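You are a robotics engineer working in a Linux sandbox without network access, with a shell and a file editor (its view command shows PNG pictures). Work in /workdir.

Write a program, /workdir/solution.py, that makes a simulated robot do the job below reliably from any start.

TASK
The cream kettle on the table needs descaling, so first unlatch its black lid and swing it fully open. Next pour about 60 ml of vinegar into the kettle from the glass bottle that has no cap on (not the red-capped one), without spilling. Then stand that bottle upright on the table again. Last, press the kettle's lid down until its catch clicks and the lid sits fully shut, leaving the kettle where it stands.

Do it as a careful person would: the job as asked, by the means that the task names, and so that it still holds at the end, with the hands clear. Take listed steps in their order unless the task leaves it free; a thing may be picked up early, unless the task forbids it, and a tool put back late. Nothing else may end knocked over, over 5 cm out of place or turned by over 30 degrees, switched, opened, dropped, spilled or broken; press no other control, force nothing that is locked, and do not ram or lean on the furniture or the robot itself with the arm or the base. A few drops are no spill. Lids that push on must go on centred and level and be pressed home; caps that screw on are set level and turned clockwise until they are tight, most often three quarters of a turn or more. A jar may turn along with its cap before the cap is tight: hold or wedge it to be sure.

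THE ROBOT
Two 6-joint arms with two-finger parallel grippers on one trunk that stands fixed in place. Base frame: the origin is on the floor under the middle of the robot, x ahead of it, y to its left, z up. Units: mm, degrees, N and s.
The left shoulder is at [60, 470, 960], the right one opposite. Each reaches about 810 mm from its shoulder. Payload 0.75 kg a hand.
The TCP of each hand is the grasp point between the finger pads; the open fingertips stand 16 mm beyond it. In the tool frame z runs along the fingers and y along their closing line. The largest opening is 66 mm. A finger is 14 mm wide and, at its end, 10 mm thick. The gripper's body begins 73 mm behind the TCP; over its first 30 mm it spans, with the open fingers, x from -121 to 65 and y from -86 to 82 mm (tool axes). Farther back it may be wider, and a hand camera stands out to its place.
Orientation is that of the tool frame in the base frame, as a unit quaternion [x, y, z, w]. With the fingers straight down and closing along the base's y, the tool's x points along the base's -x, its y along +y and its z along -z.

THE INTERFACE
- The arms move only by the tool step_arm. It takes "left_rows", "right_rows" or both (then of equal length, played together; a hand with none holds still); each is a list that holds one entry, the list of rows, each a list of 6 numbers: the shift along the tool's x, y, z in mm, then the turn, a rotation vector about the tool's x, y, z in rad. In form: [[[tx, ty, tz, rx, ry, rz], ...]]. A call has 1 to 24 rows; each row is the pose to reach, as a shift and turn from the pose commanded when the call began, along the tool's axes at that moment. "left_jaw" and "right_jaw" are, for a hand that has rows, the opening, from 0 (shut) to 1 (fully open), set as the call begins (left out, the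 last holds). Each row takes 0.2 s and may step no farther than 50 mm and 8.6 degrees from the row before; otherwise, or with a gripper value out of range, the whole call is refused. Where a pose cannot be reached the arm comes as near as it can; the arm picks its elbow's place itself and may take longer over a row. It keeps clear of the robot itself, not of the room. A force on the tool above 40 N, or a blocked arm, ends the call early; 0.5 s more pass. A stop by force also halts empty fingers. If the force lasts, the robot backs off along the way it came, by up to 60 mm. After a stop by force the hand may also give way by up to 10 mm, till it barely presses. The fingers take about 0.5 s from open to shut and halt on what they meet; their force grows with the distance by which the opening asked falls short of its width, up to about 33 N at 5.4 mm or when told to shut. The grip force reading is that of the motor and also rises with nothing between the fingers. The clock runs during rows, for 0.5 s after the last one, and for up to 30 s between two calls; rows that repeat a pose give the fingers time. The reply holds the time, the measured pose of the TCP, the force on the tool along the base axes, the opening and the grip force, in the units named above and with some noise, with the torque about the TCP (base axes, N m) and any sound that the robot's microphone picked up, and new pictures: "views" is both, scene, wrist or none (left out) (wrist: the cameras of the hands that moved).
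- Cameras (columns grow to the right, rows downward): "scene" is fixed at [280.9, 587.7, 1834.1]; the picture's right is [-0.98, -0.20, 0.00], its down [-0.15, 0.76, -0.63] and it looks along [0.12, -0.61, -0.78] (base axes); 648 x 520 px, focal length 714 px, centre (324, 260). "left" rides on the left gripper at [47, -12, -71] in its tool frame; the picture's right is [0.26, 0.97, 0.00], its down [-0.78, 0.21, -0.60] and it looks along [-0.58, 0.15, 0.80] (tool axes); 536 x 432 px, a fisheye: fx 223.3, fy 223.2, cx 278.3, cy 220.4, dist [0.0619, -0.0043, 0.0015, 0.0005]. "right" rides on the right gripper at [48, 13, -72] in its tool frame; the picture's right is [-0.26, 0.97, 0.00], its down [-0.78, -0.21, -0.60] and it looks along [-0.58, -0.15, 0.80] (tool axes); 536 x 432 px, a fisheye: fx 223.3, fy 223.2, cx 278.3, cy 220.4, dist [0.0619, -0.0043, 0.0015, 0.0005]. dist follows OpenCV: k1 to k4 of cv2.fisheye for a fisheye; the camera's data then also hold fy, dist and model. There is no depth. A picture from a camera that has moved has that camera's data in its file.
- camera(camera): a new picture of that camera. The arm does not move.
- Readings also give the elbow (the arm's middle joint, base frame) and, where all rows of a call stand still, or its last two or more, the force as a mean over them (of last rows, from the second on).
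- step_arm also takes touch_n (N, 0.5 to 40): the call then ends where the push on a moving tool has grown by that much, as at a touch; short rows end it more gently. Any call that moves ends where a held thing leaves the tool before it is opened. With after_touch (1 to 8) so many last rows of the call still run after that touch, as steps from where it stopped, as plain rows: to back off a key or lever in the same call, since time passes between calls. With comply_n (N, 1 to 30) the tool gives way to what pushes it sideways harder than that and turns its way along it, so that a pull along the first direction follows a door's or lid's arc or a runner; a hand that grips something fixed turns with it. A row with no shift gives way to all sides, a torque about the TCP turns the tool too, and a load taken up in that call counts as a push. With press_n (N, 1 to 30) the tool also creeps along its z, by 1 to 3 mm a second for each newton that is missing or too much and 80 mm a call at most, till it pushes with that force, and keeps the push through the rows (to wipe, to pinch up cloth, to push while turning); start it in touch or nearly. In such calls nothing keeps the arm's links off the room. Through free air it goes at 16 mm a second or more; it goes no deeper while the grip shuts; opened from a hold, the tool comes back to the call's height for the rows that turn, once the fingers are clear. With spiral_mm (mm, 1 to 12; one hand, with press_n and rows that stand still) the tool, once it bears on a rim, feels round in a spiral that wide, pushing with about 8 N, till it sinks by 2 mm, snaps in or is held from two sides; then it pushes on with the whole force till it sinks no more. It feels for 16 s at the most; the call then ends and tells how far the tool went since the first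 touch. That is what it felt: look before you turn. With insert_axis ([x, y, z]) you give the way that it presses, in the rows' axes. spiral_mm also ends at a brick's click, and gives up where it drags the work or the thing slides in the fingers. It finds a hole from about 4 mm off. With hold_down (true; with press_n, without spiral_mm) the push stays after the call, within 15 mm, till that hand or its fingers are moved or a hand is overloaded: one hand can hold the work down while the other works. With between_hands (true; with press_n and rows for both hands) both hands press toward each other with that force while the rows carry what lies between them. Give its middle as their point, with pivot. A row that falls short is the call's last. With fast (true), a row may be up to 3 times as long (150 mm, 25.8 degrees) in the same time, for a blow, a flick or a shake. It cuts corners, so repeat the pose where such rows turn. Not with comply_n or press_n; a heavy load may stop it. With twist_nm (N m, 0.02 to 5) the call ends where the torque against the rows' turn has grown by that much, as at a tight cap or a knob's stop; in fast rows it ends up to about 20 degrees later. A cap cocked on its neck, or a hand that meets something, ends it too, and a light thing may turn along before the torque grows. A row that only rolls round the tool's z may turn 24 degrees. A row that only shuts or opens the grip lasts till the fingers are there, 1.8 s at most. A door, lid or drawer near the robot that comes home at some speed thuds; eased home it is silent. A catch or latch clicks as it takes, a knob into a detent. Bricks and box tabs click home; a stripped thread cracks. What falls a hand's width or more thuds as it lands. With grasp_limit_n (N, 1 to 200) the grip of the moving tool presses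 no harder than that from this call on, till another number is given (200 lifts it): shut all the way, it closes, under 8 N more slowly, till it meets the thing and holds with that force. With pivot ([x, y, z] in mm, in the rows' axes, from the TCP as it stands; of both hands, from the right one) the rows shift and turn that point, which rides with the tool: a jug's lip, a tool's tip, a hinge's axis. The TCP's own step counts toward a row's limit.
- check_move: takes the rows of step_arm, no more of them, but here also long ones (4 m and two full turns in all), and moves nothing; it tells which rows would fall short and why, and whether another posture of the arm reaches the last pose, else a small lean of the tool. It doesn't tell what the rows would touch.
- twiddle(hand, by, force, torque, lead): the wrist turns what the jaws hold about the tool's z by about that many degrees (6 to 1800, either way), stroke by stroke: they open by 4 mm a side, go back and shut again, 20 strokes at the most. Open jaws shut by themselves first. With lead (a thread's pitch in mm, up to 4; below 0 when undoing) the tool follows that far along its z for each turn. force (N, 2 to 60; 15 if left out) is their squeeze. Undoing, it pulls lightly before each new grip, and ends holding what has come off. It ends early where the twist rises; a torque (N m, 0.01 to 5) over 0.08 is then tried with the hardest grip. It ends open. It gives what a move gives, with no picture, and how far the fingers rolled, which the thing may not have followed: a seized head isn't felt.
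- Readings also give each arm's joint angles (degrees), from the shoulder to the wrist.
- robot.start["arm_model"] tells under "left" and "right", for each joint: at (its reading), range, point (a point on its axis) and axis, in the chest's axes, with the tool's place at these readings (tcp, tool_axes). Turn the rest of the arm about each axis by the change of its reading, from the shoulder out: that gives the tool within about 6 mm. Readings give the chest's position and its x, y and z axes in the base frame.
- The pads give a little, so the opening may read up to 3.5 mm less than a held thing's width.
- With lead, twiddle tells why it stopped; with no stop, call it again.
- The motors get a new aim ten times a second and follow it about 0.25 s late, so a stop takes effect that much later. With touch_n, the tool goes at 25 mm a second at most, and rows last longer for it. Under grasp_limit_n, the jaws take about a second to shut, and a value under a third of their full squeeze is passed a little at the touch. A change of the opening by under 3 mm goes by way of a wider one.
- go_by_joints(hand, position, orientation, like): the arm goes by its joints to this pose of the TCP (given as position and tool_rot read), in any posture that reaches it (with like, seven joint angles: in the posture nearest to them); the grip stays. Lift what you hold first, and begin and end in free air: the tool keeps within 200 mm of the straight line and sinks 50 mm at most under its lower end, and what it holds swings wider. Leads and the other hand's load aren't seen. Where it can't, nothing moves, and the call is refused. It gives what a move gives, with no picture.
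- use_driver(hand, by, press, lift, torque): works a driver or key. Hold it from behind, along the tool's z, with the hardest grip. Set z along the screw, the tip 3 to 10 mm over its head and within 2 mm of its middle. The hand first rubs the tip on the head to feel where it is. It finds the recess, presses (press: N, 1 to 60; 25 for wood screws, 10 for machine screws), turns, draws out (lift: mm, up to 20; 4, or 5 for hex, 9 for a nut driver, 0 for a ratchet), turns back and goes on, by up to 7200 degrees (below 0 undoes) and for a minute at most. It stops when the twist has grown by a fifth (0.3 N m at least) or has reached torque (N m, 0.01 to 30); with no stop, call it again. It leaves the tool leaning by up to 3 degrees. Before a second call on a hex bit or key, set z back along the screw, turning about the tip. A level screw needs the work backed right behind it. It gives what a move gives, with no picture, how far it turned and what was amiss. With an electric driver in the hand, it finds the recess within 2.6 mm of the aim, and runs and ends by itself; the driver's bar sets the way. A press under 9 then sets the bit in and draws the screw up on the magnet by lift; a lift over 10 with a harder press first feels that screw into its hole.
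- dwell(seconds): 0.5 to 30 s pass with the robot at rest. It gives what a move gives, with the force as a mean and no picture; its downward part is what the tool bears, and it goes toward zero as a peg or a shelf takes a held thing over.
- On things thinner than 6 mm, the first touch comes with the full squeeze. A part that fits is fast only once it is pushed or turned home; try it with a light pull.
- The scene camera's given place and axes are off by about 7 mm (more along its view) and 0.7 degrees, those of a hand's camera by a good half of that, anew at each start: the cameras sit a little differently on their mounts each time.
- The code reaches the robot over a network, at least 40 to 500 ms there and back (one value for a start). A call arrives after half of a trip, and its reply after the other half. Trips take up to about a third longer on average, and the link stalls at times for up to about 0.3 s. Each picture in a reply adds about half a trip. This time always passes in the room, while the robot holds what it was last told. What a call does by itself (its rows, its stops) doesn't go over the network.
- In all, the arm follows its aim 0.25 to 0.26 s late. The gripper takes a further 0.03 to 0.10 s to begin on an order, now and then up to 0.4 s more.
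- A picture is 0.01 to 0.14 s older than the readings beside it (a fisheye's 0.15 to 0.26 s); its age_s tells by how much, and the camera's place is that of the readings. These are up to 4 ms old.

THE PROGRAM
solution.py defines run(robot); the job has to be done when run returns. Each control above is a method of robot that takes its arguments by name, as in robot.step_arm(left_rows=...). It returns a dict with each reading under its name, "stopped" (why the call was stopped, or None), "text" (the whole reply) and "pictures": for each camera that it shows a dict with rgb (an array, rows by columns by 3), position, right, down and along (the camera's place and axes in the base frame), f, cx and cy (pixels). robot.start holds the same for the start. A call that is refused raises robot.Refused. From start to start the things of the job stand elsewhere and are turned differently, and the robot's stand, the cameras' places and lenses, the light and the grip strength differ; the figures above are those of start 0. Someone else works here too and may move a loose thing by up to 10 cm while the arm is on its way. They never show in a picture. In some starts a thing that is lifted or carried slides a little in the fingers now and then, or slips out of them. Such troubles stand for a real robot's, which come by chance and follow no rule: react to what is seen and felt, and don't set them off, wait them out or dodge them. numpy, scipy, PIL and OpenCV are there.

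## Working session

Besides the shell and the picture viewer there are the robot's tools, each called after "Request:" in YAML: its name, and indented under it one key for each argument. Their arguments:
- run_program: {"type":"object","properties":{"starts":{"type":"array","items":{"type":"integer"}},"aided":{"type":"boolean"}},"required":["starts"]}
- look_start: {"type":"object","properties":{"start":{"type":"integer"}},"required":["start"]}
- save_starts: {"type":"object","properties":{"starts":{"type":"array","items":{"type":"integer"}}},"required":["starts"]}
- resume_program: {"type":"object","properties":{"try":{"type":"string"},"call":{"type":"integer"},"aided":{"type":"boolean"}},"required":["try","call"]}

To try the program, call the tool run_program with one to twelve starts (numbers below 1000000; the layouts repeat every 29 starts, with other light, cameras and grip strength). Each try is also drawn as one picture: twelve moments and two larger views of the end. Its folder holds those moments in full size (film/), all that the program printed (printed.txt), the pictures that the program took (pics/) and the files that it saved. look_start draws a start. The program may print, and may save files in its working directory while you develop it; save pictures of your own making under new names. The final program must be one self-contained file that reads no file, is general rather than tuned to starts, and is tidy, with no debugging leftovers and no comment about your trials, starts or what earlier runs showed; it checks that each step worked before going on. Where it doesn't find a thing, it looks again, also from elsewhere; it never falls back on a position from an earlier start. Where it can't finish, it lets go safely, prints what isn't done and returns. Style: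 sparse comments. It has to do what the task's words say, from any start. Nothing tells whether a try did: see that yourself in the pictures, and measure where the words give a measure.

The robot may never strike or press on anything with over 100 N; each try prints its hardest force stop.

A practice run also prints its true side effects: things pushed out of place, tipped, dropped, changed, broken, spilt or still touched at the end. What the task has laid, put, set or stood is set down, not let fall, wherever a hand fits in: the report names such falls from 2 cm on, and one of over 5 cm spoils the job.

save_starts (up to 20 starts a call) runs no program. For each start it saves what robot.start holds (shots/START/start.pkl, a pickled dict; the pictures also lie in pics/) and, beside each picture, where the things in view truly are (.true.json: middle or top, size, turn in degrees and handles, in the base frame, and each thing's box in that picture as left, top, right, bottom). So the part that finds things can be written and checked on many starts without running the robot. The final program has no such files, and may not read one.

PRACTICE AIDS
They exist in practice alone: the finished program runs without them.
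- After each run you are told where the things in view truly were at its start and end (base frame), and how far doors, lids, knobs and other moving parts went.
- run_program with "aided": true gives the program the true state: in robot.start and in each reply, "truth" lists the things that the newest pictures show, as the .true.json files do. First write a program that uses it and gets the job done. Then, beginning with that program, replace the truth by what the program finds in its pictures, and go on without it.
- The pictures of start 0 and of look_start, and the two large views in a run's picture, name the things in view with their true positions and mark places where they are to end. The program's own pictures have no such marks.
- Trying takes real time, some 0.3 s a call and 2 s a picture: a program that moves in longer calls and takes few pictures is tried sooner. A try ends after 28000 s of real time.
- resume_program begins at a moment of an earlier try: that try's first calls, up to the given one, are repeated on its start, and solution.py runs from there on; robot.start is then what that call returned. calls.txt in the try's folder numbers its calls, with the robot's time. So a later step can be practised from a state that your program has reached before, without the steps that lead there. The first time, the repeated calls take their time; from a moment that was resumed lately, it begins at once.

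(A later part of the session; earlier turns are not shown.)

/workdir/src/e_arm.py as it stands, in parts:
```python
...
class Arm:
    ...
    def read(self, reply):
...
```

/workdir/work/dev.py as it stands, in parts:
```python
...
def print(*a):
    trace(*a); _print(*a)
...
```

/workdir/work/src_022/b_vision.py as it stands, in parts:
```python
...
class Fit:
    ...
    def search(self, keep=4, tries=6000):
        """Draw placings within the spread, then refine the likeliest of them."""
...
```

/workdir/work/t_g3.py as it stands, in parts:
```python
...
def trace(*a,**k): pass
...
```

```bash
cd /workdir && cat src/b_vision.py src/d_find.py
```

```text
# ---- Fitting outlines to pictures ----

STEP, ANY, DARK, LIGHT = range(4)
KIND, WEIGHT = 12, 13


def edges(P, along, bright=UP, kind=STEP, weight=1.0):
    """Outline rows: place, tangent, way to the brighter side, motion with the shape's setting, kind, weight."""
    rest = [np.broadcast_to(v, (len(P), n)) for v, n in ((along, 3), (bright, 3), (0, 3), (kind, 1), (weight, 1))]
    return np.hstack([P, *rest])


def moved(T, E):
    return np.hstack([apply(T, E[:, :3]), (E[:, 3:12].reshape(-1, 3) @ T[:3, :3].T).reshape(-1, 9), E[:, 12:]])


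def flanks(profile, n, eye, **kw):
    """Both sides of a surface of revolution, given as (z, r) pairs, as seen from the eye."""
    zr, t = spaced(profile, n)
    z, r, nr, nz = zr[:, 0], zr[:, 1], t[:, 0], -t[:, 1]
    c = (r - nz * (eye[2] - z) / np.maximum(nr, 1e-6)) / max(math.hypot(eye[0], eye[1]), 1e-6)
    parts = []
    for s in (-1, 1):
        a = math.atan2(eye[1], eye[0]) + s * np.arccos(np.clip(c, -1, 1))
        out = np.column_stack([np.cos(a), np.sin(a), 0 * a])
        P, N = out * r[:, None] + UP * z[:, None], out * nr[:, None] + UP * nz[:, None]
        E = edges(P, norm(np.cross(N, eye - P)), N, **kw)
        E[:, WEIGHT] *= np.abs(c) < 0.98
        parts.append(E)
    return np.vstack(parts)


def tube(centres, along, radius, eye, **kw):
    to_eye = eye - centres
    flat = to_eye - along * np.sum(to_eye * along, 1, keepdims=True)
    k = np.minimum(radius / np.linalg.norm(flat, axis=1, keepdims=True), 0.99)
    parts = []
    for s in (-1, 1):
        N = s * norm(np.cross(along, to_eye)) * np.sqrt(1 - k * k) + norm(flat) * k
        E = edges(centres + radius * N, along, N, **kw)
        E[:, WEIGHT] *= np.linalg.norm(flat, axis=1) > 0.3 * np.linalg.norm(to_eye, axis=1)
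        parts.append(E)
    return np.vstack(parts)


def sample(image, uv):
    uv = uv.astype(np.float32)
    return cv2.remap(image, uv[..., 0], uv[..., 1], cv2.INTER_LINEAR, borderMode=cv2.BORDER_REPLICATE)


def clearness(response, level, contrast):
    c = np.maximum(response, 0) / ((level + 30) * contrast)
    return c * c / (1 + c * c)


class View:
    """One picture and its lens. The camera sits at body @ mount; body is the hand, or the scene camera itself."""

    def __init__(self, pic, body=None, mount=np.eye(4)):
        self.rgb = np.asarray(pic['rgb'])[..., :3].astype(np.float32)
        self.smooth = cv2.GaussianBlur(self.rgb, (0, 0), 0.6)
        self.f, self.c = np.array([pic['f'], pic.get('fy', pic['f'])]), np.array([pic['cx'], pic['cy']])
        self.dist = pic['dist'] if pic.get('model') == 'fisheye' else None
        if body is None:
            axes = np.column_stack([pic['right'], pic['down'], pic['along']])
            body = pose(Rotation.from_matrix(axes).as_matrix(), pic['position'])
        self.body, self.mount, self.maps = body, mount, {}
        self.usable = np.zeros(self.rgb.shape[:2], np.uint8)
        self.usable[4:-4, 4:-4] = 1

    def about(self, body, camera):
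        """The same picture, with the camera at that pose and its errors reckoned about another body."""
        view = copy.copy(self)
        view.body, view.mount = body, inv(body) @ camera
        return view

    def pixels(self, P):
        """Pixels of points given in the camera's frame."""
        if self.dist is None:
            return P[..., :2] / np.maximum(P[..., 2:], 1.0) * self.f + self.c
        r = np.maximum(np.hypot(P[..., 0], P[..., 1]), 1e-9)
        t, k = np.arctan2(r, P[..., 2]), self.dist
        bent = t * (1 + t * t * (k[0] + t * t * (k[1] + t * t * (k[2] + t * t * k[3]))))
        return P[..., :2] * (bent / r)[..., None] * self.f + self.c

    def indices(self, uv):
        h, w = self.usable.shape
        return np.clip(uv[..., 1] + 0.5, 0, h - 1).astype(int), np.clip(uv[..., 0] + 0.5, 0, w - 1).astype(int)

    def shows(self, uv):
        return self.usable[self.indices(uv)] > 0

    def project(self, E):
        """Pixels and unit normals (to the brighter side) of an outline given in the camera's frame."""
        uv = self.pixels(E[:, :3])
        t = norm(self.pixels(E[:, :3] + 0.5 * E[:, 3:6]) - uv)
        n = np.column_stack([t[:, 1], -t[:, 0]])
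        side = np.sum((self.pixels(E[:, :3] + 0.5 * E[:, 6:9]) - uv) * n, 1)
        return uv, n * np.where(side < 0, -1, 1)[:, None]

    def nearest_edges(self, E, reach, contrast):
        """For each outline point: where the likeliest edge lies along its normal, and how clear it is."""
        uv, n = self.project(E)
        s = np.arange(-reach - 2, reach + 2.1, 0.5)
        across, t = uv[:, None] + s[:, None] * n[:, None], np.column_stack([-n[:, 1], n[:, 0]])
        p = sum(sample(self.smooth, across + k * t[:, None]) for k in (-1.5, 0, 1.5)) / 3
        odd, even = p[:, 5:-1] - p[:, 1:-5], 1.6 * (p[:, 3:-3] - (p[:, :-6] + p[:, 6:]) / 2)
        raw = np.choose(E[:, KIND, None].astype(int),
                        [odd.mean(2), np.sqrt((odd ** 2 + even ** 2).mean(2)), -even.mean(2), even.mean(2)])
        a, b, c = raw[:, :-2], raw[:, 1:-1], raw[:, 2:]
        where = s[4:-4] + 0.25 * np.clip((a - c) / np.minimum(a - 2 * b + c, -1e-6), -1, 1)
        clear = clearness(b, p[:, 4:-4].mean(2), contrast) * ((b >= a) & (b > c))
        k, rows = (clear * np.exp(-1.5 * (where / reach) ** 2)).argmax(1), np.arange(len(E))
        return uv + where[rows, k, None] * n, n, clear[rows, k]

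    def edge_maps(self, contrast, slack):
        """How clear an edge of each kind and of each of 16 directions lies within slack pixels."""
        if (contrast, slack) not in self.maps:
            g = cv2.GaussianBlur(self.rgb.mean(2), (0, 0), 1.0)
            gx, gy, gxx, gxy, gyy = (cv2.Sobel(g, -1, *d) / 4 for d in ((1, 0), (0, 1), (2, 0), (1, 1), (0, 2)))
            maps = np.zeros((4, 16) + g.shape, np.uint8)
            disc = cv2.getStructuringElement(cv2.MORPH_ELLIPSE, (2 * slack + 1,) * 2)
            for k in range(8):
                c, s = math.cos(k * math.pi / 8), math.sin(k * math.pi / 8)
                odd, aside = 1.3 * (gx * c + gy * s), 1.3 * np.abs(gy * c - gx * s)
                bend = 3 * (gxx * c * c + 2 * gxy * c * s + gyy * s * s)
                even = np.abs(bend) - np.abs(3 * (gxx + gyy) - bend)
                either = np.maximum(np.abs(odd) - aside, even)
                for kind, slots, response in ((STEP, [k], odd - aside), (STEP, [k + 8], -odd - aside),
                                              (ANY, [k, k + 8], either), (DARK, [k, k + 8], even * (bend > 0)),
                                              (LIGHT, [k, k + 8], even * (bend < 0))):
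                    clear = (255 * clearness(response, g, contrast)).astype(np.uint8)
                    maps[kind, slots] = cv2.blur(cv2.dilate(clear, disc), (3, 3))
            self.maps[contrast, slack] = maps
        return self.maps[contrast, slack]

    def merits(self, E, P, contrast, slack):
        """How well the outline E matches when its points are put at each of the placings P."""
        n = self.project(E)[1]
        slot = np.round(np.arctan2(n[:, 1], n[:, 0]) * 8 / math.pi).astype(int) % 16
        at = self.indices(self.pixels(P))
        w = self.usable[at] * E[:, WEIGHT]
        found = self.edge_maps(contrast, slack)[(E[:, KIND].astype(int), slot) + at] / 255
        return (found * w).sum(-1) / (0.6 * w.sum(-1) + 0.4 * E[:, WEIGHT].sum() + 1e-6)


class Fit:
    """A shape placed in a view. The unknowns: the error of the camera's body (6), the shape's slide and
    turn on the table (3) and its setting (1); spread says how far each may be off."""

    def __init__(self, view, shape, place, setting, spread, x=(0,) * 10):
        self.view, self.shape, self.start, self.setting0 = view, shape, place, setting
        self.spread, self.x = np.maximum(spread, 1e-3), np.array(x, float)

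    def placed(self, x):
        T = self.start @ pose(turn(UP, x[8]))
        T[:2, 3] += x[6:8]
        return T

    def in_body(self, x):
        return inv(self.view.body @ nudge(x)) @ self.placed(x)

    def in_camera(self, x):
        return inv(self.view.mount) @ self.in_body(x)

    place = property(lambda self: self.placed(self.x))
    held = property(lambda self: self.in_body(self.x))
    setting = property(lambda self: self.setting0 + self.x[9])

    def outline(self):
        T = self.in_camera(self.x)
        E = self.shape.outline(inv(T)[:3, 3], self.setting)
        return E[E[:, WEIGHT] > 0]

    def refine(self, reaches=(8, 6, 4, 3, 3)):
        view = self.view
        for reach in reaches:
            E, x0 = self.outline(), self.x.copy()
            seen = moved(self.in_camera(x0), E)
            weight = E[:, WEIGHT] * view.shows(view.pixels(seen[:, :3]))
            target, n, clear = view.nearest_edges(seen, reach, self.shape.contrast)

            def misses(x):
                P = apply(self.in_camera(x), E[:, :3] + (x[9] - x0[9]) * E[:, 9:12])
                return np.sum((view.pixels(P) - target) * n, 1)

            r = misses(x0)
            J = np.column_stack([(misses(x0 + 0.01 * d) - r) / 0.01 for d in np.eye(10)])
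            dx, prior = np.zeros(10), (0.6 + reach / 4) ** 2 / self.spread ** 2
            for scale in (reach / 2, reach / 3, reach / 4, reach / 5, reach / 5):
                w = weight * clear / (1 + ((r + J @ dx) / scale) ** 2)
                H = J.T @ (J * w[:, None]) + np.diag(prior)
                dx = -np.linalg.solve(H, J.T @ (w * r) + prior * x0)
            self.x = x0 + dx
        self.support = weight @ (clear * np.exp(-0.5 * (r + J @ dx) ** 2))
        self.share = self.support / (weight.sum() + 5)
        self.merit = self.support / (0.6 * weight.sum() + 0.4 * E[:, WEIGHT].sum() + 5) \
            - 0.002 * np.sum((self.x / self.spread) ** 2)
        self.covariance = np.linalg.inv(H) * (0.6 + reach / 4) ** 2
        return self

    def search(self, keep=4, tries=6000):
        """Draw placings within the spread, then refine the likeliest of them."""
        E, T = self.outline(), self.in_camera(self.x)
        seen = moved(T, E)
        J = np.stack([(apply(self.in_camera(self.x + 0.01 * d), E[:, :3] + 0.01 * d[9] * E[:, 9:12]) - seen[:, :3]) * 100
                      for d in np.eye(10)])
        rng = np.random.default_rng(0)
        xs = rng.normal(size=(tries, 10)) * self.spread * 1.2
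        seeds = np.zeros((1, 10))
        for slack, count, narrow in ((5, 40, 0.25), (3, 4 * keep, 0)):
            xs = np.vstack([xs, seeds])
            P = (seen[:, :3] + np.tensordot(xs, J, 1)).astype(np.float32)
            merit = self.view.merits(seen, P, self.shape.contrast, slack) - 0.002 * np.sum((xs / self.spread) ** 2, 1)
            seeds = xs[np.argsort(-merit)[:count]]
            xs = (seeds + rng.normal(size=(tries // 2 // count, count, 10)) * self.spread * narrow).reshape(-1, 10)
        chosen = []
        for x in seeds:
            uv = self.view.pixels(seen[:, :3] + np.tensordot(x, J, 1))
            if len(chosen) < keep and all(np.abs(uv - other).mean() > 2.5 for _, other in chosen):
                chosen.append((x, uv))
        fits = [Fit(self.view, self.shape, self.start, self.setting0, self.spread, self.x + x).refine((12, 8, 6, 4, 3, 3))
                for x in [x for x, _ in chosen] + [0]]
        return max(fits, key=lambda fit: fit.merit)


def scan(view, shape, setting, low, high, height, step, slack, keep, yaw=0.0):
    """The likeliest places for a shape that stands at that height anywhere between two corners."""
    camera = inv(view.body @ view.mount)
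    span = np.arange(-45, 45, step) + step / 2
    offsets = np.stack(np.meshgrid(span, span, [0]), -1).reshape(-1, 3)
    places, merits = [], []
    for x in np.arange(low[0] + 45, high[0] + 45, 90):
        for y in np.arange(low[1] + 45, high[1] + 45, 90):
            T = camera @ pose(turn(UP, yaw), [x, y, height])
            if view.shows(view.pixels(apply(T, [[0, 0, 0], [0, 0, 100], [0, 0, 200]]))).any():
                E = shape.outline(inv(T)[:3, 3], setting)
                E = moved(T, E[E[:, WEIGHT] > 0])
                merits += list(view.merits(E, E[:, :3] + (offsets @ camera[:3, :3].T)[:, None], shape.contrast, slack))
                places += list(offsets + [x, y, height])
    places, merits, best = np.array(places), np.array(merits), []
    while len(best) < keep and len(merits) and merits.max() > 0:
        best.append((places[merits.argmax()], merits.max()))
        merits[np.linalg.norm(places - best[-1][0], axis=1) < 25] = 0
    return best


# ---- Finding the things anywhere on the table ----

REGION = np.array([[200.0, -540.0], [740.0, 450.0]])
SCENE_ERROR, HAND_ERROR = [5, 5, 9, 0.5, 0.5, 0.5], [8, 8, 8, 3, 3, 3]
LEAST, LIKELY, SURE, CLEAR = 0.15, 0.25, 0.33, 0.45
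FULL, GRIP_HEIGHT = 80.5, 75.0


def merit(fit):
    return fit.merit if fit else -1.0


def body_error(view):
    return SCENE_ERROR if view.dist is None else HAND_ERROR


def find_kettle(view, lid=0.0, region=REGION):
    fits = []
    for p, _ in scan(view, Kettle, lid, *region, TABLE, 7.5, 4, 3):
        turns = [(scan(view, Kettle, lid, p - 45, p + 44, TABLE, 4.5, 3, 1, yaw), yaw) for yaw in range(0, 360, 15)]
        for _, place, yaw in sorted([(-best[0][1], tuple(best[0][0]), yaw) for best, yaw in turns if best])[:2]:
            fits.append(Fit(view, Kettle, pose(turn(UP, yaw), place), lid, body_error(view) + [15, 15, 10, 0]).refine())
    best = max(fits, key=merit, default=None)
    return best and Fit(view, Kettle, best.place, lid, body_error(view) + [4, 4, 6, 0]).search()


def lid_seen(fit, expected):
    """Shut or open, by the edges that only one of the two states has. The expected state wins when in doubt."""
    view, clear = fit.view, []
    for deg in (0.0, OPEN):
        E = Fit(view, Kettle, fit.start, deg, fit.spread, [*fit.x[:9], 0]).outline()
        x, y, z = apply(inv(lid_frame(deg)), E[:, :3]).T
        own = x < 35 if deg else (z > 203) | (x < -36) & (np.abs(y) < 30)
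        E = moved(fit.in_camera(fit.x), E[own & E[:, 9:12].any(1)])
        weight = E[:, WEIGHT] * view.shows(view.pixels(E[:, :3]))
        clear.append(weight @ view.nearest_edges(E, 4, Kettle.contrast)[2] / (weight.sum() + 2) if len(E) else 0)
    trace('lid edges', np.round(clear, 2))
    return expected if abs(clear[1] - clear[0]) < 0.12 else OPEN * (clear[1] > clear[0])


def capped(fit):
    top = np.vstack([circle(r, z, 6)[0] for r in (4, 10) for z in (172, 180)])
    uv = fit.view.pixels(apply(fit.in_camera(fit.x), top))
    rgb = sample(fit.view.smooth, uv[None])[0][fit.view.shows(uv)]
    return np.sum(rgb[:, 0] > 1.5 * rgb[:, 1:].max(1) + 10) > 5


def find_bottle(view, level=FULL, region=REGION):
    fits = [Fit(view, Bottle, pose(p=p), level, body_error(view) + [8, 8, 0, 3]).refine((4, 3, 3, 2, 2))
            for p, _ in scan(view, Bottle, level, *region, TABLE, 3, 2, 8)]
    return max((fit for fit in fits if not capped(fit)), key=merit, default=None)


def find_held_bottle(view, load, opening):
    """The bottle's pose in the hand, as that hand's own camera sees it. It can slide down and swivel, but not rise."""
    def best(starts):
        fits = [Fit(view, Bottle, view.body @ held, -1, [6, 1, 3, 1, 3, 1, 0, 0, 0, 0]).search(3, 2500) for held in starts]
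        return max((fit for fit in fits if inv(fit.held)[2, 3] > GRIP_HEIGHT - 6), key=merit, default=None)

    slides = (0, 17, 34)
    if opening < 50:
        # The fingers have slid up to where the bottle is as narrow as their opening.
        z, r = np.array(Bottle.wall[:0:-1]).T
        load, slides = load @ shift(0, 0, inv(load)[2, 3] - min(np.interp(opening / 2, r, z) + 6, 156)), (-16, 0, 16)
    fit = best(shift(mm, 0, 0) @ load for mm in slides)
    if merit(fit) < SURE + 0.03 or opening < 50:
        fit = max(fit, best(nudge([mm, 0, 0, 0, deg, 0]) @ load for mm in slides for deg in (-24, -12, 12, 24)), key=merit)
    fit = fit and (best([fit.held]) or fit)
    show(fit, 'load')
    return fit.held if merit(fit) > LIKELY else load


def find_raised_bottle(view, B):
    """The errors of both arms add up here, so the search starts from several places round B."""
    view = view.about(B @ shift(0, 0, 90), view.body @ view.mount)
    return max((Fit(view, RaisedBottle, B, -1, [16, 16, 16, 3.5, 3.5, 0, 0, 0, 0, 0], np.pad(start, (0, 7))).search(4, 4000)
                for start in 18 * np.array([0 * UP, X, -X, Y, -Y, UP, -UP])), key=merit)


def vinegar_level(fit):
    """The height of the vinegar, from the rim of its blue-tinted surface; None where that is unclear."""
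    view, T, levels = fit.view, fit.in_camera(fit.x), np.arange(10, 100, 0.5)
    rgb, near = cv2.GaussianBlur(view.rgb, (0, 0), 0.8) + 12, bearing(inv(T)[:3, 3])
    blueness = np.log(rgb[..., 1:].mean(2) / rgb[..., 0])

    def along(radius, middle):
        arcs = circle(radius, 0, 24, middle - 60, middle + 60)[0] + levels[:, None, None] * UP
        return sample(blueness, view.pixels(apply(T, arcs)))

    plain = np.median([along(40, near), along(40, near + 180), along(20, near + 180)])
    front, back = (along(Bottle.bore, middle) - plain for middle in (near, near + 180))
    label = np.convolve(np.median(front[(levels > 42) & (levels < 76)], 0) < -0.05, [1, 1, 1], 'same') > 0
    front, back = np.clip([front, back], 0, 0.08) / 0.08
    steps = ((front[8:] - front[:-8]) * ~label + back[:-8] - back[8:]).mean(1)
    peak = np.abs(np.arange(len(steps)) - steps.argmax()) < 14
    trace('level steps', steps.max().round(3), steps[~peak].max().round(3), label.mean().round(2))
    if steps.max() > max(0.3, 1.6 * steps[~peak].max()):
        return np.average(levels[4:-4], weights=np.maximum(steps - 0.6 * steps.max(), 0) * peak)
```

```bash
cd /workdir && ls runs/031_start153 runs/031_start153/pics | head -40; cat src/c_shapes.py; cat work/v7.py; cat work/u2.py
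```

```text
runs/031_start153:
calls.txt
film
film.png
fits0.jpg
fits1.jpg
fits2.jpg
fits3.jpg
fits4.jpg
fits5.jpg
fits6.jpg
fits7.jpg
log.pkl
pics
printed.txt
solution.py
trace.txt

runs/031_start153/pics:
000_left.json
000_left.png
000_right.json
000_right.png
000_scene.json
000_scene.png
001_scene.json
001_scene.png
004_left.json
004_left.png
010_left.json
010_left.png
015_left.json
015_left.png
016_right.json
016_right.png
026_left.json
026_left.png
030_left.json
030_left.png
031_right.json


# ---- The things, each in its own frame with the origin on the table ----

TABLE = 820.0
HINGE, KNOB, OPEN = np.array([58.0, 0, 199.0]), np.array([-14.5, 0, 220.5]), 82.0


def lid_frame(deg):
    return pose(p=HINGE) @ pose(turn(Y, deg)) @ pose(p=-HINGE)


def facing(E, eye):
    return np.sum(norm(E[:, :2]) * norm(eye - E[:, :3])[:, :2], 1)


class Kettle:
    """x points to the handle; the setting is the lid's angle."""
    name, contrast = 'kettle', 0.2
    wall = np.array([[16, 78.1], [30, 77.8], [60, 74.5], [100, 70.1], [140, 65.9], [170, 61.7], [190, 58.6]])
    dome = np.array([[199.3, 56.2], [204.5, 45], [207.6, 30], [208.8, 15]])
    handle = np.insert([[66, 179.4], [100.3, 177.4], [111, 175], [117.8, 169.2], [120.5, 160.1], [126, 77.4],
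                        [124.7, 62.2], [118.4, 51.2], [107.1, 44.6], [84, 37.1]], 1, 0, axis=1)
    knob = np.array([-13.8, 0, 0])

    @classmethod
    def marks(cls, eye):
        """The black foot and the water gauge."""
        band, t, out = circle(78.4, 15.5, 44)
        z = np.linspace(39.3, 137.2, 7)
        r = np.interp(z, *cls.wall.T) + 0.5
        gauge = []
        for s, end in ((-1, 33.3), (1, 143.2)):
            P = np.column_stack([np.sqrt(r * r - 12.2 ** 2), 0 * z + s * 12.2, z])
            gauge += [edges(P, norm(np.gradient(P, axis=0)), s * Y),
                      edges(*circle(np.interp(end, *cls.wall.T) + 0.5, end, 2, -5, 5)[:2], UP * s)]
        E = np.vstack([edges(band, t, UP - 0.3 * out), edges(circle(77.4, 0, 44)[0], t, 0.3 * out - UP),
                       moved(pose(turn(UP, -102.4)), np.vstack(gauge))])
        E[:, WEIGHT] *= facing(E, eye) > -0.05 - 0.1 * (E[:, 2] > 5)
        return E

    @classmethod
    def body(cls, eye, deg):
        sides = flanks(cls.wall, 14, eye, kind=ANY)
        sides[:, WEIGHT] *= (sides[:, 2] < 150) | (sides[:, 0] > -40)
        a = np.linspace(-180, 180, 181)
        r = np.interp(np.abs(a), [0, 3, 6, 12, 18, 26, 34, 42, 55], [80.1, 79, 76.2, 70, 64.9, 59.9, 58.1, 57.4, 58.9])
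        rim = np.column_stack([-r * np.cos(np.radians(a)), r * np.sin(np.radians(a)), 189.8 + 0.187 * (r - 58.9)])
        lip = edges(*spaced(rim, 48), kind=ANY, weight=0.6)
        lip[:, WEIGHT] *= lip[:, 0] < (50 if deg > 10 else -36)
        return np.vstack([sides, tube(*spaced(cls.handle, 24), 11.1, eye), lip])

    @classmethod
    def lid(cls, eye):
        """The plate and the knob, in the lid's frame."""
        top = flanks(cls.dome, 8, eye)
        top[:, WEIGHT] *= top[:, 0] > -39.9
        plate = np.vstack([tube(*circle(56.2, 196.5, 36, -135.2, 135.2)[:2], 2.8, eye), top,
                           tube(*spaced([[-39.9, -39.6, 196.5], [-39.9, 39.6, 196.5]], 9), 2.8, eye)])
        head = np.vstack([tube(*circle(7.2, 220.1, 14)[:2], 4.5, eye - cls.knob, kind=ANY),
                          flanks([[212, 5.2], [217, 5.2]], 2, eye - cls.knob)])
        return plate, moved(pose(p=cls.knob), head)

    @classmethod
    def outline(cls, eye, deg):
        L, marks = lid_frame(deg), cls.marks(eye)
        plate, head = cls.lid(apply(inv(L), eye))
        lid = np.vstack([plate, head])
        lid[:, 9:12] = np.cross(Y, lid[:, :3] - HINGE) * math.pi / 180
        E, heads = np.vstack([marks, cls.body(eye, deg), moved(L, lid)]), slice(-len(head), None)

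        # Along each line of sight: drop the edges that are hidden, or black on black.
        start = E[:, :3] + 1.5 * norm(E[:, 6:9])
        start[:len(marks)] = marks[:, :3] + 2 * norm(marks[:, :3] * [1, 1, 0])
        t = np.r_[np.arange(-120, -10, 5), np.arange(-10, 10, 2), np.arange(10, 160, 5)]
        Q = start[:, None] + t[:, None] * norm(eye - start)[:, None]
        cream = to_revolved(Q, np.vstack([[0, 76.4], cls.wall, [193, 57]])) < -0.5
        cream &= (Q[..., 2] < 150) | (np.hypot(Q[..., 0], Q[..., 1]) > 53)
        P = apply(inv(L), Q)
        black = (to_revolved(P, np.vstack([[193.7, 56.2], [196.5, 59], cls.dome])) < 0) & (P[..., 0] > -42.7)
        black |= to_polyline(Q, np.vstack([[55, 0, 180], cls.handle[1:-1], [72, 0, 38]])) < 10.1
        black |= to_polyline(Q, [HINGE - 15 * Y, HINGE + 15 * Y]) < 5
        cap = np.hypot(np.maximum(np.hypot(P[..., 0] - cls.knob[0], P[..., 1]) - 7.2, 0), P[..., 2] - 220.1) < 4.5
        behind = (black | cap)[:, t < 0] & (np.cumsum(cream[:, t < 0][:, ::-1], 1)[:, ::-1] == 0)
        behind[:len(marks)], behind[heads] = False, cap[heads, t < 0]
        E[heads, WEIGHT] *= np.where(black[heads].any(1), 0.5, 1)
        E[:, WEIGHT] *= ~(cream | black | cap)[:, t >= 0].any(1) & ~behind.any(1)
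        return E


class Pot(Kettle):
    """The kettle below its rim, which looks the same whatever the lid does."""

    @classmethod
    def outline(cls, eye, deg):
        E = super().outline(eye, deg)
        return E[~E[:, 9:12].any(1) & (E[:, 2] < 185)]


class Bottle:
    """The setting is the height of the vinegar; below zero, the vinegar is left out."""
    name, contrast, bore = 'bottle', 0.07, 26.9
    foot = dict(kind=ANY, weight=0.7)
    wall = [[4, 28.2], [103.6, 28.2], [120, 23.9], [135, 18.2], [150, 13.4], [160, 13.2]]

    @classmethod
    def outline(cls, eye, level):
        sides = [flanks(cls.wall, 22, eye, kind=ANY, weight=0.7),
                 flanks([[168, 13.1], [181, 13.1]], 2, eye, kind=ANY, weight=0.7)]
        if eye[2] > 230:
            lip = edges(*circle(13.1, 183, 16)[:2], kind=DARK)
            ring = edges(*circle(15.4, 166.8, 20)[:2], kind=LIGHT, weight=1.5)
        else:
            lip = edges(*circle(13.1, 183, 16)[:2], kind=ANY, weight=0.4 if eye[2] < 90 else 1)
            ring = edges(*circle(17, 165, 28)[:2], kind=ANY, weight=2 if eye[2] < 90 else 1)
        foot = edges(*circle(27.3, 1.3, 24), **cls.foot)
        surface = edges(*circle(cls.bore, level, 32))
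        surface[:, 9:12] = UP
        ring[:, WEIGHT] *= facing(ring, eye) > -0.3
        foot[:, WEIGHT] *= (facing(foot, eye) > 0) * (np.linalg.norm(eye) > 110)
        surface[:, WEIGHT] *= level > 0 and norm(eye - UP * level)[2] > 0.15
        return np.vstack(sides + [lip, ring, foot, surface])


class RaisedBottle(Bottle):
    """Held up over the table, the foot is darker than what lies behind it."""
    foot = dict(kind=STEP, weight=1.1)


# ---- The hands ----

MOUNT = {side: pose(Rotation.from_matrix([[0.256 * k, -0.7758, -0.5769], [0.9667, 0.2054 * k, 0.1526 * k],
                                          [0, -0.5967, 0.8025]]).as_matrix(), [48.2, -12.7 * k, -72.5])
         for side, k in (('left', 1), ('right', -1))}


def on_finger(s, opening, x, z, out=0.0):
    return [x, s * (opening / 2 + out + 0.085 * (16 - z)), z]


class Fingers:
    """The fingers' edges as the hand's own camera sees them; the setting is the opening."""
    contrast = 0.6

    @staticmethod
    def outline(eye, opening):
        parts = []
        for s in (-1, 1):
            pieces = [((-1.6, 16.1), (-22.9, -48), [-1, -s / 2, 0], 16), ((8.8, 16.1), (-1.6, 16.1), [0, -0.3 * s, 1], 3)]
            if s * eye[1] < 0:
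                pieces += [((8.8, 16.1), (22.2, -30), [1, 0, 0.3], 12), ((4, -56), (16, -56), UP, 4)]
            else:
                pieces += [((8.8, 16.1), (22.2, -30, 5), [1, s / 2, 0.5], 12)]
            parts += [edges(*spaced([on_finger(s, opening, *a), on_finger(s, opening, *b)], n), bright)
                      for a, b, bright, n in pieces]
        return np.vstack(parts)


def hand_view(pic, tool, mount, opening):
    """A hand camera's picture, less what the fingers and the lens's border hide."""
    view = View(pic, tool, mount)
    free = cv2.circle(np.zeros_like(view.usable), tuple(int(c) for c in view.c), 262, 1, -1)
    shape = [(8.8, 16, 2), (22, -30, 8), (27, -40, 16), (30, -50, 22), (24, -72, 24), (-22, -72, 0), (-23, -48, 0), (-1.6, 16, 0)]
    for s in (-1, 1):
        for deep in (0, 1):
            corners = [on_finger(s, opening, x, z, out * deep) for x, z, out in shape + shape[:1]]
            uv = view.pixels(apply(inv(mount), spaced(corners, 150)[0]))
            cv2.fillPoly(free, [uv.round().astype(np.int32)], 0)
    view.usable &= cv2.erode(free, np.ones((9, 9), np.uint8))
    return view


def fit_mount(side, pic, opening):
    """Where the camera truly sits on the hand, from the fingers in its picture."""
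    fit = Fit(View(pic, MOUNT[side]), Fingers, np.eye(4), opening, [3, 2, 5, 0.35, 0.35, 0.35, 0, 0, 0, 0])
    return inv(fit.search(tries=2000).held)
from u2 import *
ims=[]
for spec in sys.argv[1:]:
    run,c,*k=spec.split(':'); LOG,FITS=load_run(run); Fs=[F for F in FITS if F['call']+1==int(c)]; F=Fs[int(k[0]) if k else -1]
    f=fit_of(LOG,F); ims.append(overlay(f,536,crop=False,text='%s %s %s %.2f'%(run,c,F['tag'],F['merit']))[:432])
ims=[cv2.copyMakeBorder(i,0,432-i.shape[0],0,536-i.shape[1],0) for i in ims]
ims+=[ims[0]*0]*(-len(ims)%3)
cv2.imwrite('v4.jpg',np.vstack([np.hstack(ims[i:i+3]) for i in range(0,len(ims),3)]),[1,92])
import json,pickle,sys,glob,time,os
sys.path.insert(0,'/workdir/work')
from mont import mont
for _f in sorted(glob.glob('/workdir/src/[a-y]_*.py')): exec(compile(open(_f).read(),_f,'exec'))
np.set_printoptions(suppress=True, linewidth=200)
def start(i):
    s=pickle.load(open(f'/workdir/shots/{i}/start.pkl','rb')); t={}
    for c in ['left','right','scene']:
        for th in json.load(open(f'/workdir/shots/{i}/pics/000_{c}.true.json'))['things']: t[th['name']]=th
    return s,t
def tool(r,c): return pose(Rotation.from_quat(r[c+'_tool_rot']).as_matrix(),r[c+'_position'])
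def gam(im,g=0.55): return (255*(np.clip(im,0,255)/255.)**g).astype(np.uint8)
def kpose(t):
    pv=np.array(t['kettle lid']['pivot'],float); k=np.array(t['kettle']['centre'],float)
    h=heading(t['kettle']['yaw']); p=((pv-58*h)+(k-28*h))/2
    return pose(turn(UP,t['kettle']['yaw']),[p[0],p[1],820])
def bpose(t): c=t['vinegar bottle']['centre']; return shift(c[0],c[1],820)
COL=[(0,0,255),(0,200,0),(255,0,255),(255,128,0)]
def overlay(fit,size=480,g=0.75,text='',crop=True,pad=12):
    v=fit.view; E=moved(fit.in_camera(fit.x),fit.outline()); uv,n=v.project(E); ok=v.shows(uv)
    im=gam(v.rgb[:,:,::-1],g); lo=np.array([0,0]); uv,n,E=uv[ok],n[ok],E[ok]
    if crop and len(uv):
        lo=np.maximum(uv.min(0)-pad,0).astype(int); hi=np.minimum(uv.max(0)+pad,im.shape[1::-1]).astype(int); im=im[lo[1]:hi[1],lo[0]:hi[0]]
    sc=size/max(im.shape[:2]); im=cv2.resize(im,None,fx=sc,fy=sc,interpolation=cv2.INTER_CUBIC)
    for p,m,k in zip((uv-lo+.5)*sc-.5,n,E[:,KIND]):
        t=np.array([-m[1],m[0]])*2.2
        cv2.line(im,tuple(((p-t)*16).astype(int)),tuple(((p+t)*16).astype(int)),COL[int(k)],1,cv2.LINE_AA,4)
    cv2.putText(im,text,(4,16),0,0.5,(0,0,255),1,cv2.LINE_AA)
    return im
def trace(*a,quiet=False): quiet or print('   ',*a)
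def show(*a): pass
from PIL import Image
def load_run(d):
    d='/workdir/runs/'+d if not d.startswith('/') else d
    LOG,FITS=pickle.load(open(d+'/log.pkl','rb'))
    files={}
    for c in ('left','right','scene'):
        fs=sorted(glob.glob(d.replace('/runs/','/data/')+'/*_%s.png'%c)); idx=[i for i,(m,kw,r) in enumerate(LOG) if c in (r.get('pictures') or {})]
        for i,f in zip(idx,fs): LOG[i][2]['pictures'][c]['file']=f
    return LOG,FITS
def pic_of(LOG,i,c=None):
    ps=LOG[i][2]['pictures']; p=ps[c] if c else list(ps.values())[0]
    return dict(p,rgb=np.array(Image.open(p['file']).convert('RGB')))
def fit_of(LOG,F):
    i=F['call']
    while not LOG[i][2].get('pictures'): i-=1
    v=View(pic_of(LOG,i),F['body'],F['mount']); v.usable=np.unpackbits(F['usable'])[:v.usable.size].reshape(v.usable.shape)
    f=Fit(v,globals()[F['shape']],F['start'],F['setting0'],F['spread'],F['x']); f.merit=F['merit']; return f
def truth_at(LOG,i,name):
    for _,_,r in LOG[i::-1]:
        for t in r.get('truth') or []:
            if t['name']==name: return t
```

View /workdir/runs/031_start153/fits1.jpg

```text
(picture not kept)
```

```bash
cd /workdir/work && python v7.py 031_start153:60:0 031_start153:62 031_start153:66 031_start153:2:0 031_start153:4 031_start153:8; cd ..; grep -h "lid edges" runs/03[01]_*/trace.txt | wc -l; grep -n -E "STEP|Trouble|lid edges" runs/031_start153/trace.txt | sed -n 60,200p | cut -c1-100
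```

```text
257
207:#135 951s STEP open_lid
212:#138 977s lid edges [0.53 0.06]
217:#141 996s lid edges [0.53 0.02]
225:#148 1046s lid edges [0.63 0.  ]
228:#151 1066s lid edges [0.65 0.  ]
272:#188 1144s lid edges [0.22 0.7 ]
276:#191 1149s lid edges [0.23 0.85]
280:#194 1165s STEP locate
285:#197 1192s lid edges [0.15 0.  ]
287:#198 1215s STEP open_lid
292:#201 1240s lid edges [0.09 0.14]
297:#204 1257s lid edges [0.56 0.  ]
336:#236 1338s lid edges [0.37 0.79]
340:#239 1344s lid edges [0.36 0.83]
344:#243 1364s STEP locate
349:#246 1389s lid edges [0.22 0.  ]
351:#247 1412s STEP open_lid
356:#250 1435s lid edges [0.28 0.18]
361:#253 1455s lid edges [0.59 0.  ]
402:#287 1539s lid edges [0.3  0.77]
406:#290 1544s lid edges [0.34 0.83]
410:#294 1565s STEP locate
415:#297 1591s lid edges [0.14 0.  ]
417:#298 1614s STEP open_lid
422:#301 1640s lid edges [0.01 0.5 ]
423:#301 1640s Trouble: the lid is not as it was left
424:#301 1640s STEP recover
426:#303 1661s STEP locate
431:#306 1688s lid edges [0.18 0.  ]
433:#307 1711s STEP open_lid
438:#310 1738s lid edges [0.01 0.49]
439:#310 1738s Trouble: the lid is not as it was left
440:#310 1738s STEP recover
442:#312 1760s STEP leave
```

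View /workdir/work/v4.jpg

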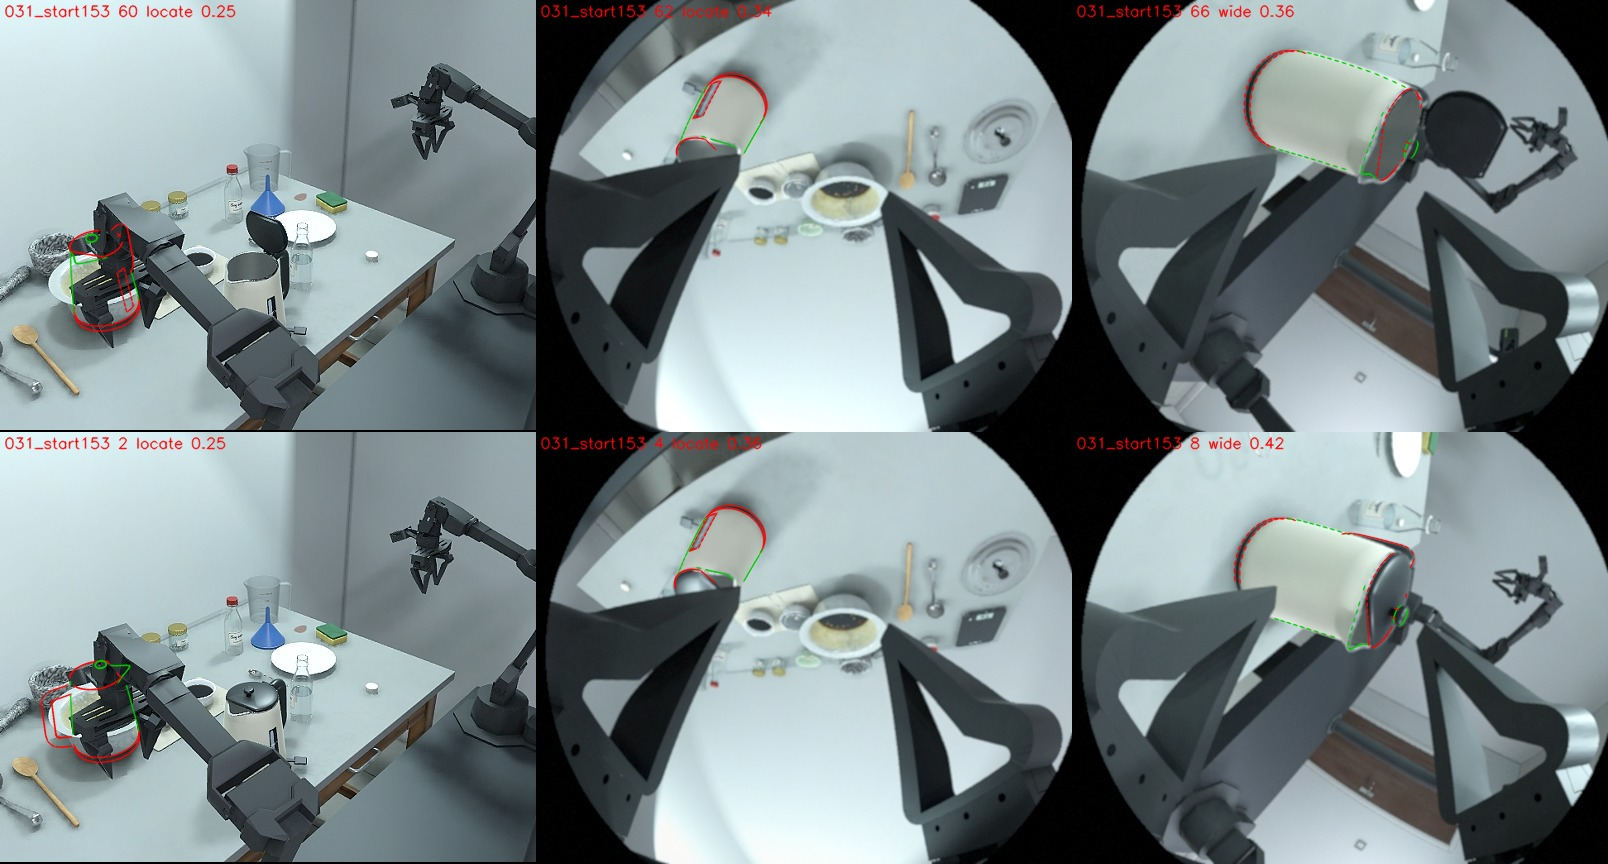

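```bash
cd /workdir && cat > work/t_l1.py <<'EOF'
import re,glob
rows=[]
for f in sorted(glob.glob('/workdir/runs/0*/trace.txt')):
    L=open(f).read().split('\n')
    for i,l in enumerate(L):
        m=re.search(r'^#(\d+) .*lid edges \[\s*([\d.]+)\s+([\d.]+)\s*\]',l)
        if m:
            t=None
            for j in list(range(i-1,i-4,-1))+[i+1]:
                k=re.search(r'^#%s .*FIT (\w+) Kettle merit ([\d.]+).* lid (\S+) '%m[1],L[j])
                if k: t=k;break
            if t and t[3]!='None': rows.append((f.split('/')[3],int(m[1]),t[1],float(t[2]),float(m[2]),float(m[3]),float(t[3])))
print(len(rows))
import numpy as np
for r in rows:
    right,wrong=(r[5],r[4]) if r[6]>40 else (r[4],r[5])
    if right-wrong<0.2 or right<0.33: print(r, 'right',right,'wrong',wrong)
w=np.array([(r[4] if r[6]>40 else r[5]) for r in rows]); print(np.sort(w)[-20:])
EOF
python work/t_l1.py; cat src/f_world.py
```

```text
658
('024_start16', 220, 'watch', 0.55, 0.56, 0.6, -0.0) right 0.56 wrong 0.6
('024_start16', 223, 'watch', 0.52, 0.52, 0.47, -0.0) right 0.52 wrong 0.47
('024_start23', 53, 'sight', 0.5, 0.32, 0.04, -0.0) right 0.32 wrong 0.04
('024_start24', 7, 'sight', 0.36, 0.19, 0.09, -0.0) right 0.19 wrong 0.09
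('024_start26', 8, 'sight', 0.4, 0.21, 0.1, -0.0) right 0.21 wrong 0.1
('024_start27', 32, 'watch', 0.51, 0.58, 0.54, -0.0) right 0.58 wrong 0.54
('024_start27', 35, 'watch', 0.59, 0.53, 0.4, -0.0) right 0.53 wrong 0.4
('024_start28', 184, 'watch', 0.6, 0.54, 0.36, -0.0) right 0.54 wrong 0.36
('025_start23', 483, 'watch', 0.49, 0.63, 0.44, -0.0) right 0.63 wrong 0.44
('025_start24', 6, 'sight', 0.37, 0.22, 0.06, -0.0) right 0.22 wrong 0.06
('025_start26', 7, 'sight', 0.39, 0.22, 0.1, -0.0) right 0.22 wrong 0.1
('029_start30', 252, 'watch', 0.54, 0.74, 0.58, -0.0) right 0.74 wrong 0.58
('029_start31', 348, 'watch', 0.59, 0.5, 0.37, -0.0) right 0.5 wrong 0.37
('031_start132', 277, 'watch', 0.49, 0.52, 0.38, -0.0) right 0.52 wrong 0.38
('031_start134', 47, 'locate', 0.58, 0.36, 0.39, 81.9) right 0.39 wrong 0.36
('031_start134', 154, 'locate', 0.58, 0.36, 0.38, 81.9) right 0.38 wrong 0.36
('031_start153', 62, 'locate', 0.34, 0.16, 0.0, 82.0) right 0.0 wrong 0.16
('031_start153', 66, 'wide', 0.36, 0.11, 0.3, 82.0) right 0.3 wrong 0.11
('031_start153', 71, 'locate', 0.35, 0.17, 0.0, 82.0) right 0.0 wrong 0.17
('031_start153', 80, 'locate', 0.35, 0.18, 0.0, 82.0) right 0.0 wrong 0.18
('031_start153', 89, 'locate', 0.34, 0.17, 0.0, 82.0) right 0.0 wrong 0.17
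('031_start153', 93, 'wide', 0.36, 0.19, 0.36, 82.0) right 0.36 wrong 0.19
('031_start153', 98, 'locate', 0.34, 0.42, 0.0, 82.0) right 0.0 wrong 0.42
('031_start153', 102, 'wide', 0.37, 0.16, 0.36, 82.0) right 0.36 wrong 0.16
('031_start153', 107, 'locate', 0.34, 0.17, 0.0, 82.0) right 0.0 wrong 0.17
('031_start153', 111, 'wide', 0.37, 0.09, 0.3, 82.0) right 0.3 wrong 0.09
('031_start153', 116, 'locate', 0.34, 0.18, 0.0, 82.0) right 0.0 wrong 0.18
('031_start153', 125, 'locate', 0.35, 0.17, 0.0, 82.0) right 0.0 wrong 0.17
('031_start153', 129, 'wide', 0.36, 0.17, 0.35, 82.0) right 0.35 wrong 0.17
('031_start153', 134, 'locate', 0.34, 0.43, 0.0, 82.0) right 0.0 wrong 0.43
('031_start153', 138, 'wide', 0.3, 0.53, 0.06, 82.0) right 0.06 wrong 0.53
('031_start153', 197, 'locate', 0.37, 0.15, 0.0, 82.0) right 0.0 wrong 0.15
('031_start153', 201, 'wide', 0.32, 0.09, 0.14, 82.0) right 0.14 wrong 0.09
('031_start153', 246, 'locate', 0.36, 0.22, 0.0, 82.0) right 0.0 wrong 0.22
('031_start153', 250, 'wide', 0.32, 0.28, 0.18, 82.0) right 0.18 wrong 0.28
('031_start153', 297, 'locate', 0.34, 0.14, 0.0, 82.0) right 0.0 wrong 0.14
('031_start153', 306, 'locate', 0.34, 0.18, 0.0, 82.0) right 0.0 wrong 0.18
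[0.4  0.4  0.4  0.41 0.42 0.42 0.42 0.43 0.43 0.43 0.44 0.45 0.46 0.46
 0.46 0.47 0.53 0.54 0.58 0.6 ]


# ---- Keeping clear ----

def block(lo, hi, step=20):
    axes = [np.linspace(a, b, math.ceil((b - a) / step) + 1) for a, b in zip(lo, hi)]
    P = np.stack(np.meshgrid(*axes, indexing='ij'), -1).reshape(-1, 3)
    return P[((P == lo) | (P == hi)).sum(1) > 1]


def balls(points, radius=0.0):
    return np.column_stack([points, np.broadcast_to(radius, len(points))])


def carried(T, S):
    return balls(apply(T, S[:, :3]), S[:, 3])


def finger_balls(opening):
    return balls([[3 + k * (5.2 + 0.3 * (16 - max(z, -40))), s * (opening / 2 + out * (6 + 0.3 * (16 - z))), z]
                  for z in (16, 4, -10, -25, -40, -60) for k in (-1, 1) for s in (-1, 1) for out in (0, 1)])


PALM = balls(np.vstack([block((-30, -86, -103), (30, 86, -73)), block((30, -30, -100), (65, 30, -64)),
                        block((-121, -22, -125), (-75, 22, -76)), block((-75, -14, -135), (-30, 14, -100))]))
OPEN_FINGERS = finger_balls(66)
POT = np.array([[0, 79], [30, 79], [190, 60], [196, 60.0]])
DOME = np.array([[194, 59], [199, 58], [204.5, 45], [207.6, 30], [209, 15.0]])
GLASS = np.array([[0, 29], [105, 29], [150, 14], [183, 16.0]])
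GLASS_BALLS = balls(np.outer([15, 45, 75, 100, 125, 150, 171], UP), [31, 31, 31, 30, 25, 16, 17])


def to_plate(P):
    return np.maximum(to_revolved(P, DOME), -43 - P[:, 0])


def limbs(side, q):
    """The tool's pose, and balls round the upper arm, the forearm and the wrist."""
    T, elbow, wrist = forward(side, q)
    chain = [np.linspace(SHOULDER[side], elbow, 6)[1:], np.linspace(elbow, wrist, 8)[1:],
             apply(T, [[0, 0, -165], [0, 0, -130]])]
    return T, balls(np.vstack(chain), 42.0)


def bare_arm(side, q):
    T, links = limbs(side, q)
    return np.vstack([links, carried(T, PALM[::3]), carried(T, OPEN_FINGERS[::3])])


def between(S, others):
    return (cdist(S[:, :3], others[:, :3]) - S[:, 3:] - others[:, 3]).min()


def to_pot(P):
    handle = to_polyline(P, [[55, 0, 180], [108, 0, 177], [121, 0, 160], [126, 0, 65], [107, 0, 45], [75, 0, 37]]) - 13
    spout = to_polyline(P, [[-45, -25, 186], [-73, 0, 188], [-45, 25, 186]]) - 9
    switch = to_polyline(P, [[35, -66, 22], [56, -106, 22]]) - 18
    return np.min([to_revolved(P, POT), handle, spout, switch], 0)


class Thing:
    """place is where it stands; seen is where the readings of the arm that last looked put it."""

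    def __init__(self, shape, setting):
        self.shape, self.setting = shape, setting
        self.place = self.seen = shift(2000, 0, TABLE)


class World:
    def __init__(self, lenses):
        self.kettle, self.bottle = Thing(Kettle, 0.0), Thing(Bottle, FULL)
        self.lenses, self.holder, self.load = lenses, None, None

    def room(self, S, lid=None, ignore=''):
        """The least distance from these balls to the table, the clutter at its back and the things."""
        P, far = S[:, :3], max(self.kettle.place[0, 3], self.bottle.place[0, 3]) + 130
        d = [P[:, 2] - TABLE - 15 * (P[:, 0] < 220), np.maximum(far - P[:, 0], P[:, 2] - TABLE - 130), P[:, 0] + 100]
        if not self.holder and ignore != 'bottle':
            d.append(to_revolved(apply(inv(self.bottle.place), P), GLASS))
        d, P = np.min(d, 0), apply(inv(self.kettle.place), P)
        near = np.linalg.norm(P - [20, 0, 160], axis=1) < 260
        if near.any():
            on_lid = apply(inv(lid_frame(self.kettle.setting if lid is None else lid)), P[near])
            lid_parts = [to_plate(on_lid), np.linalg.norm(on_lid - KNOB, axis=1) - 12] if ignore != 'lid' else []
            d[near] = np.min([d[near], to_pot(P[near])] + lid_parts, 0)
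        return (d - S[:, 3]).min()

    def whole_arm(self, side, q):
        load = [carried(forward(side, q)[0] @ self.load, GLASS_BALLS + [0, 0, 0, 10])] if self.holder == side else []
        return np.vstack([bare_arm(side, q)] + load)

    def arm_room(self, side, q, others=None, lid=None, fingers=True):
        """The room round an arm and its load."""
        T, links = limbs(side, q)
        palm = carried(T, PALM)
        S = [links, palm] + [carried(T, OPEN_FINGERS)] * fingers
        if self.holder == side:
            S.append(carried(T @ self.load, GLASS_BALLS))
        S, own = np.vstack(S), between(palm, links[:11]) + 15
        return min(self.room(S, lid), own if own < 15 else 200, 200 if others is None else between(S, others) - 15)
```

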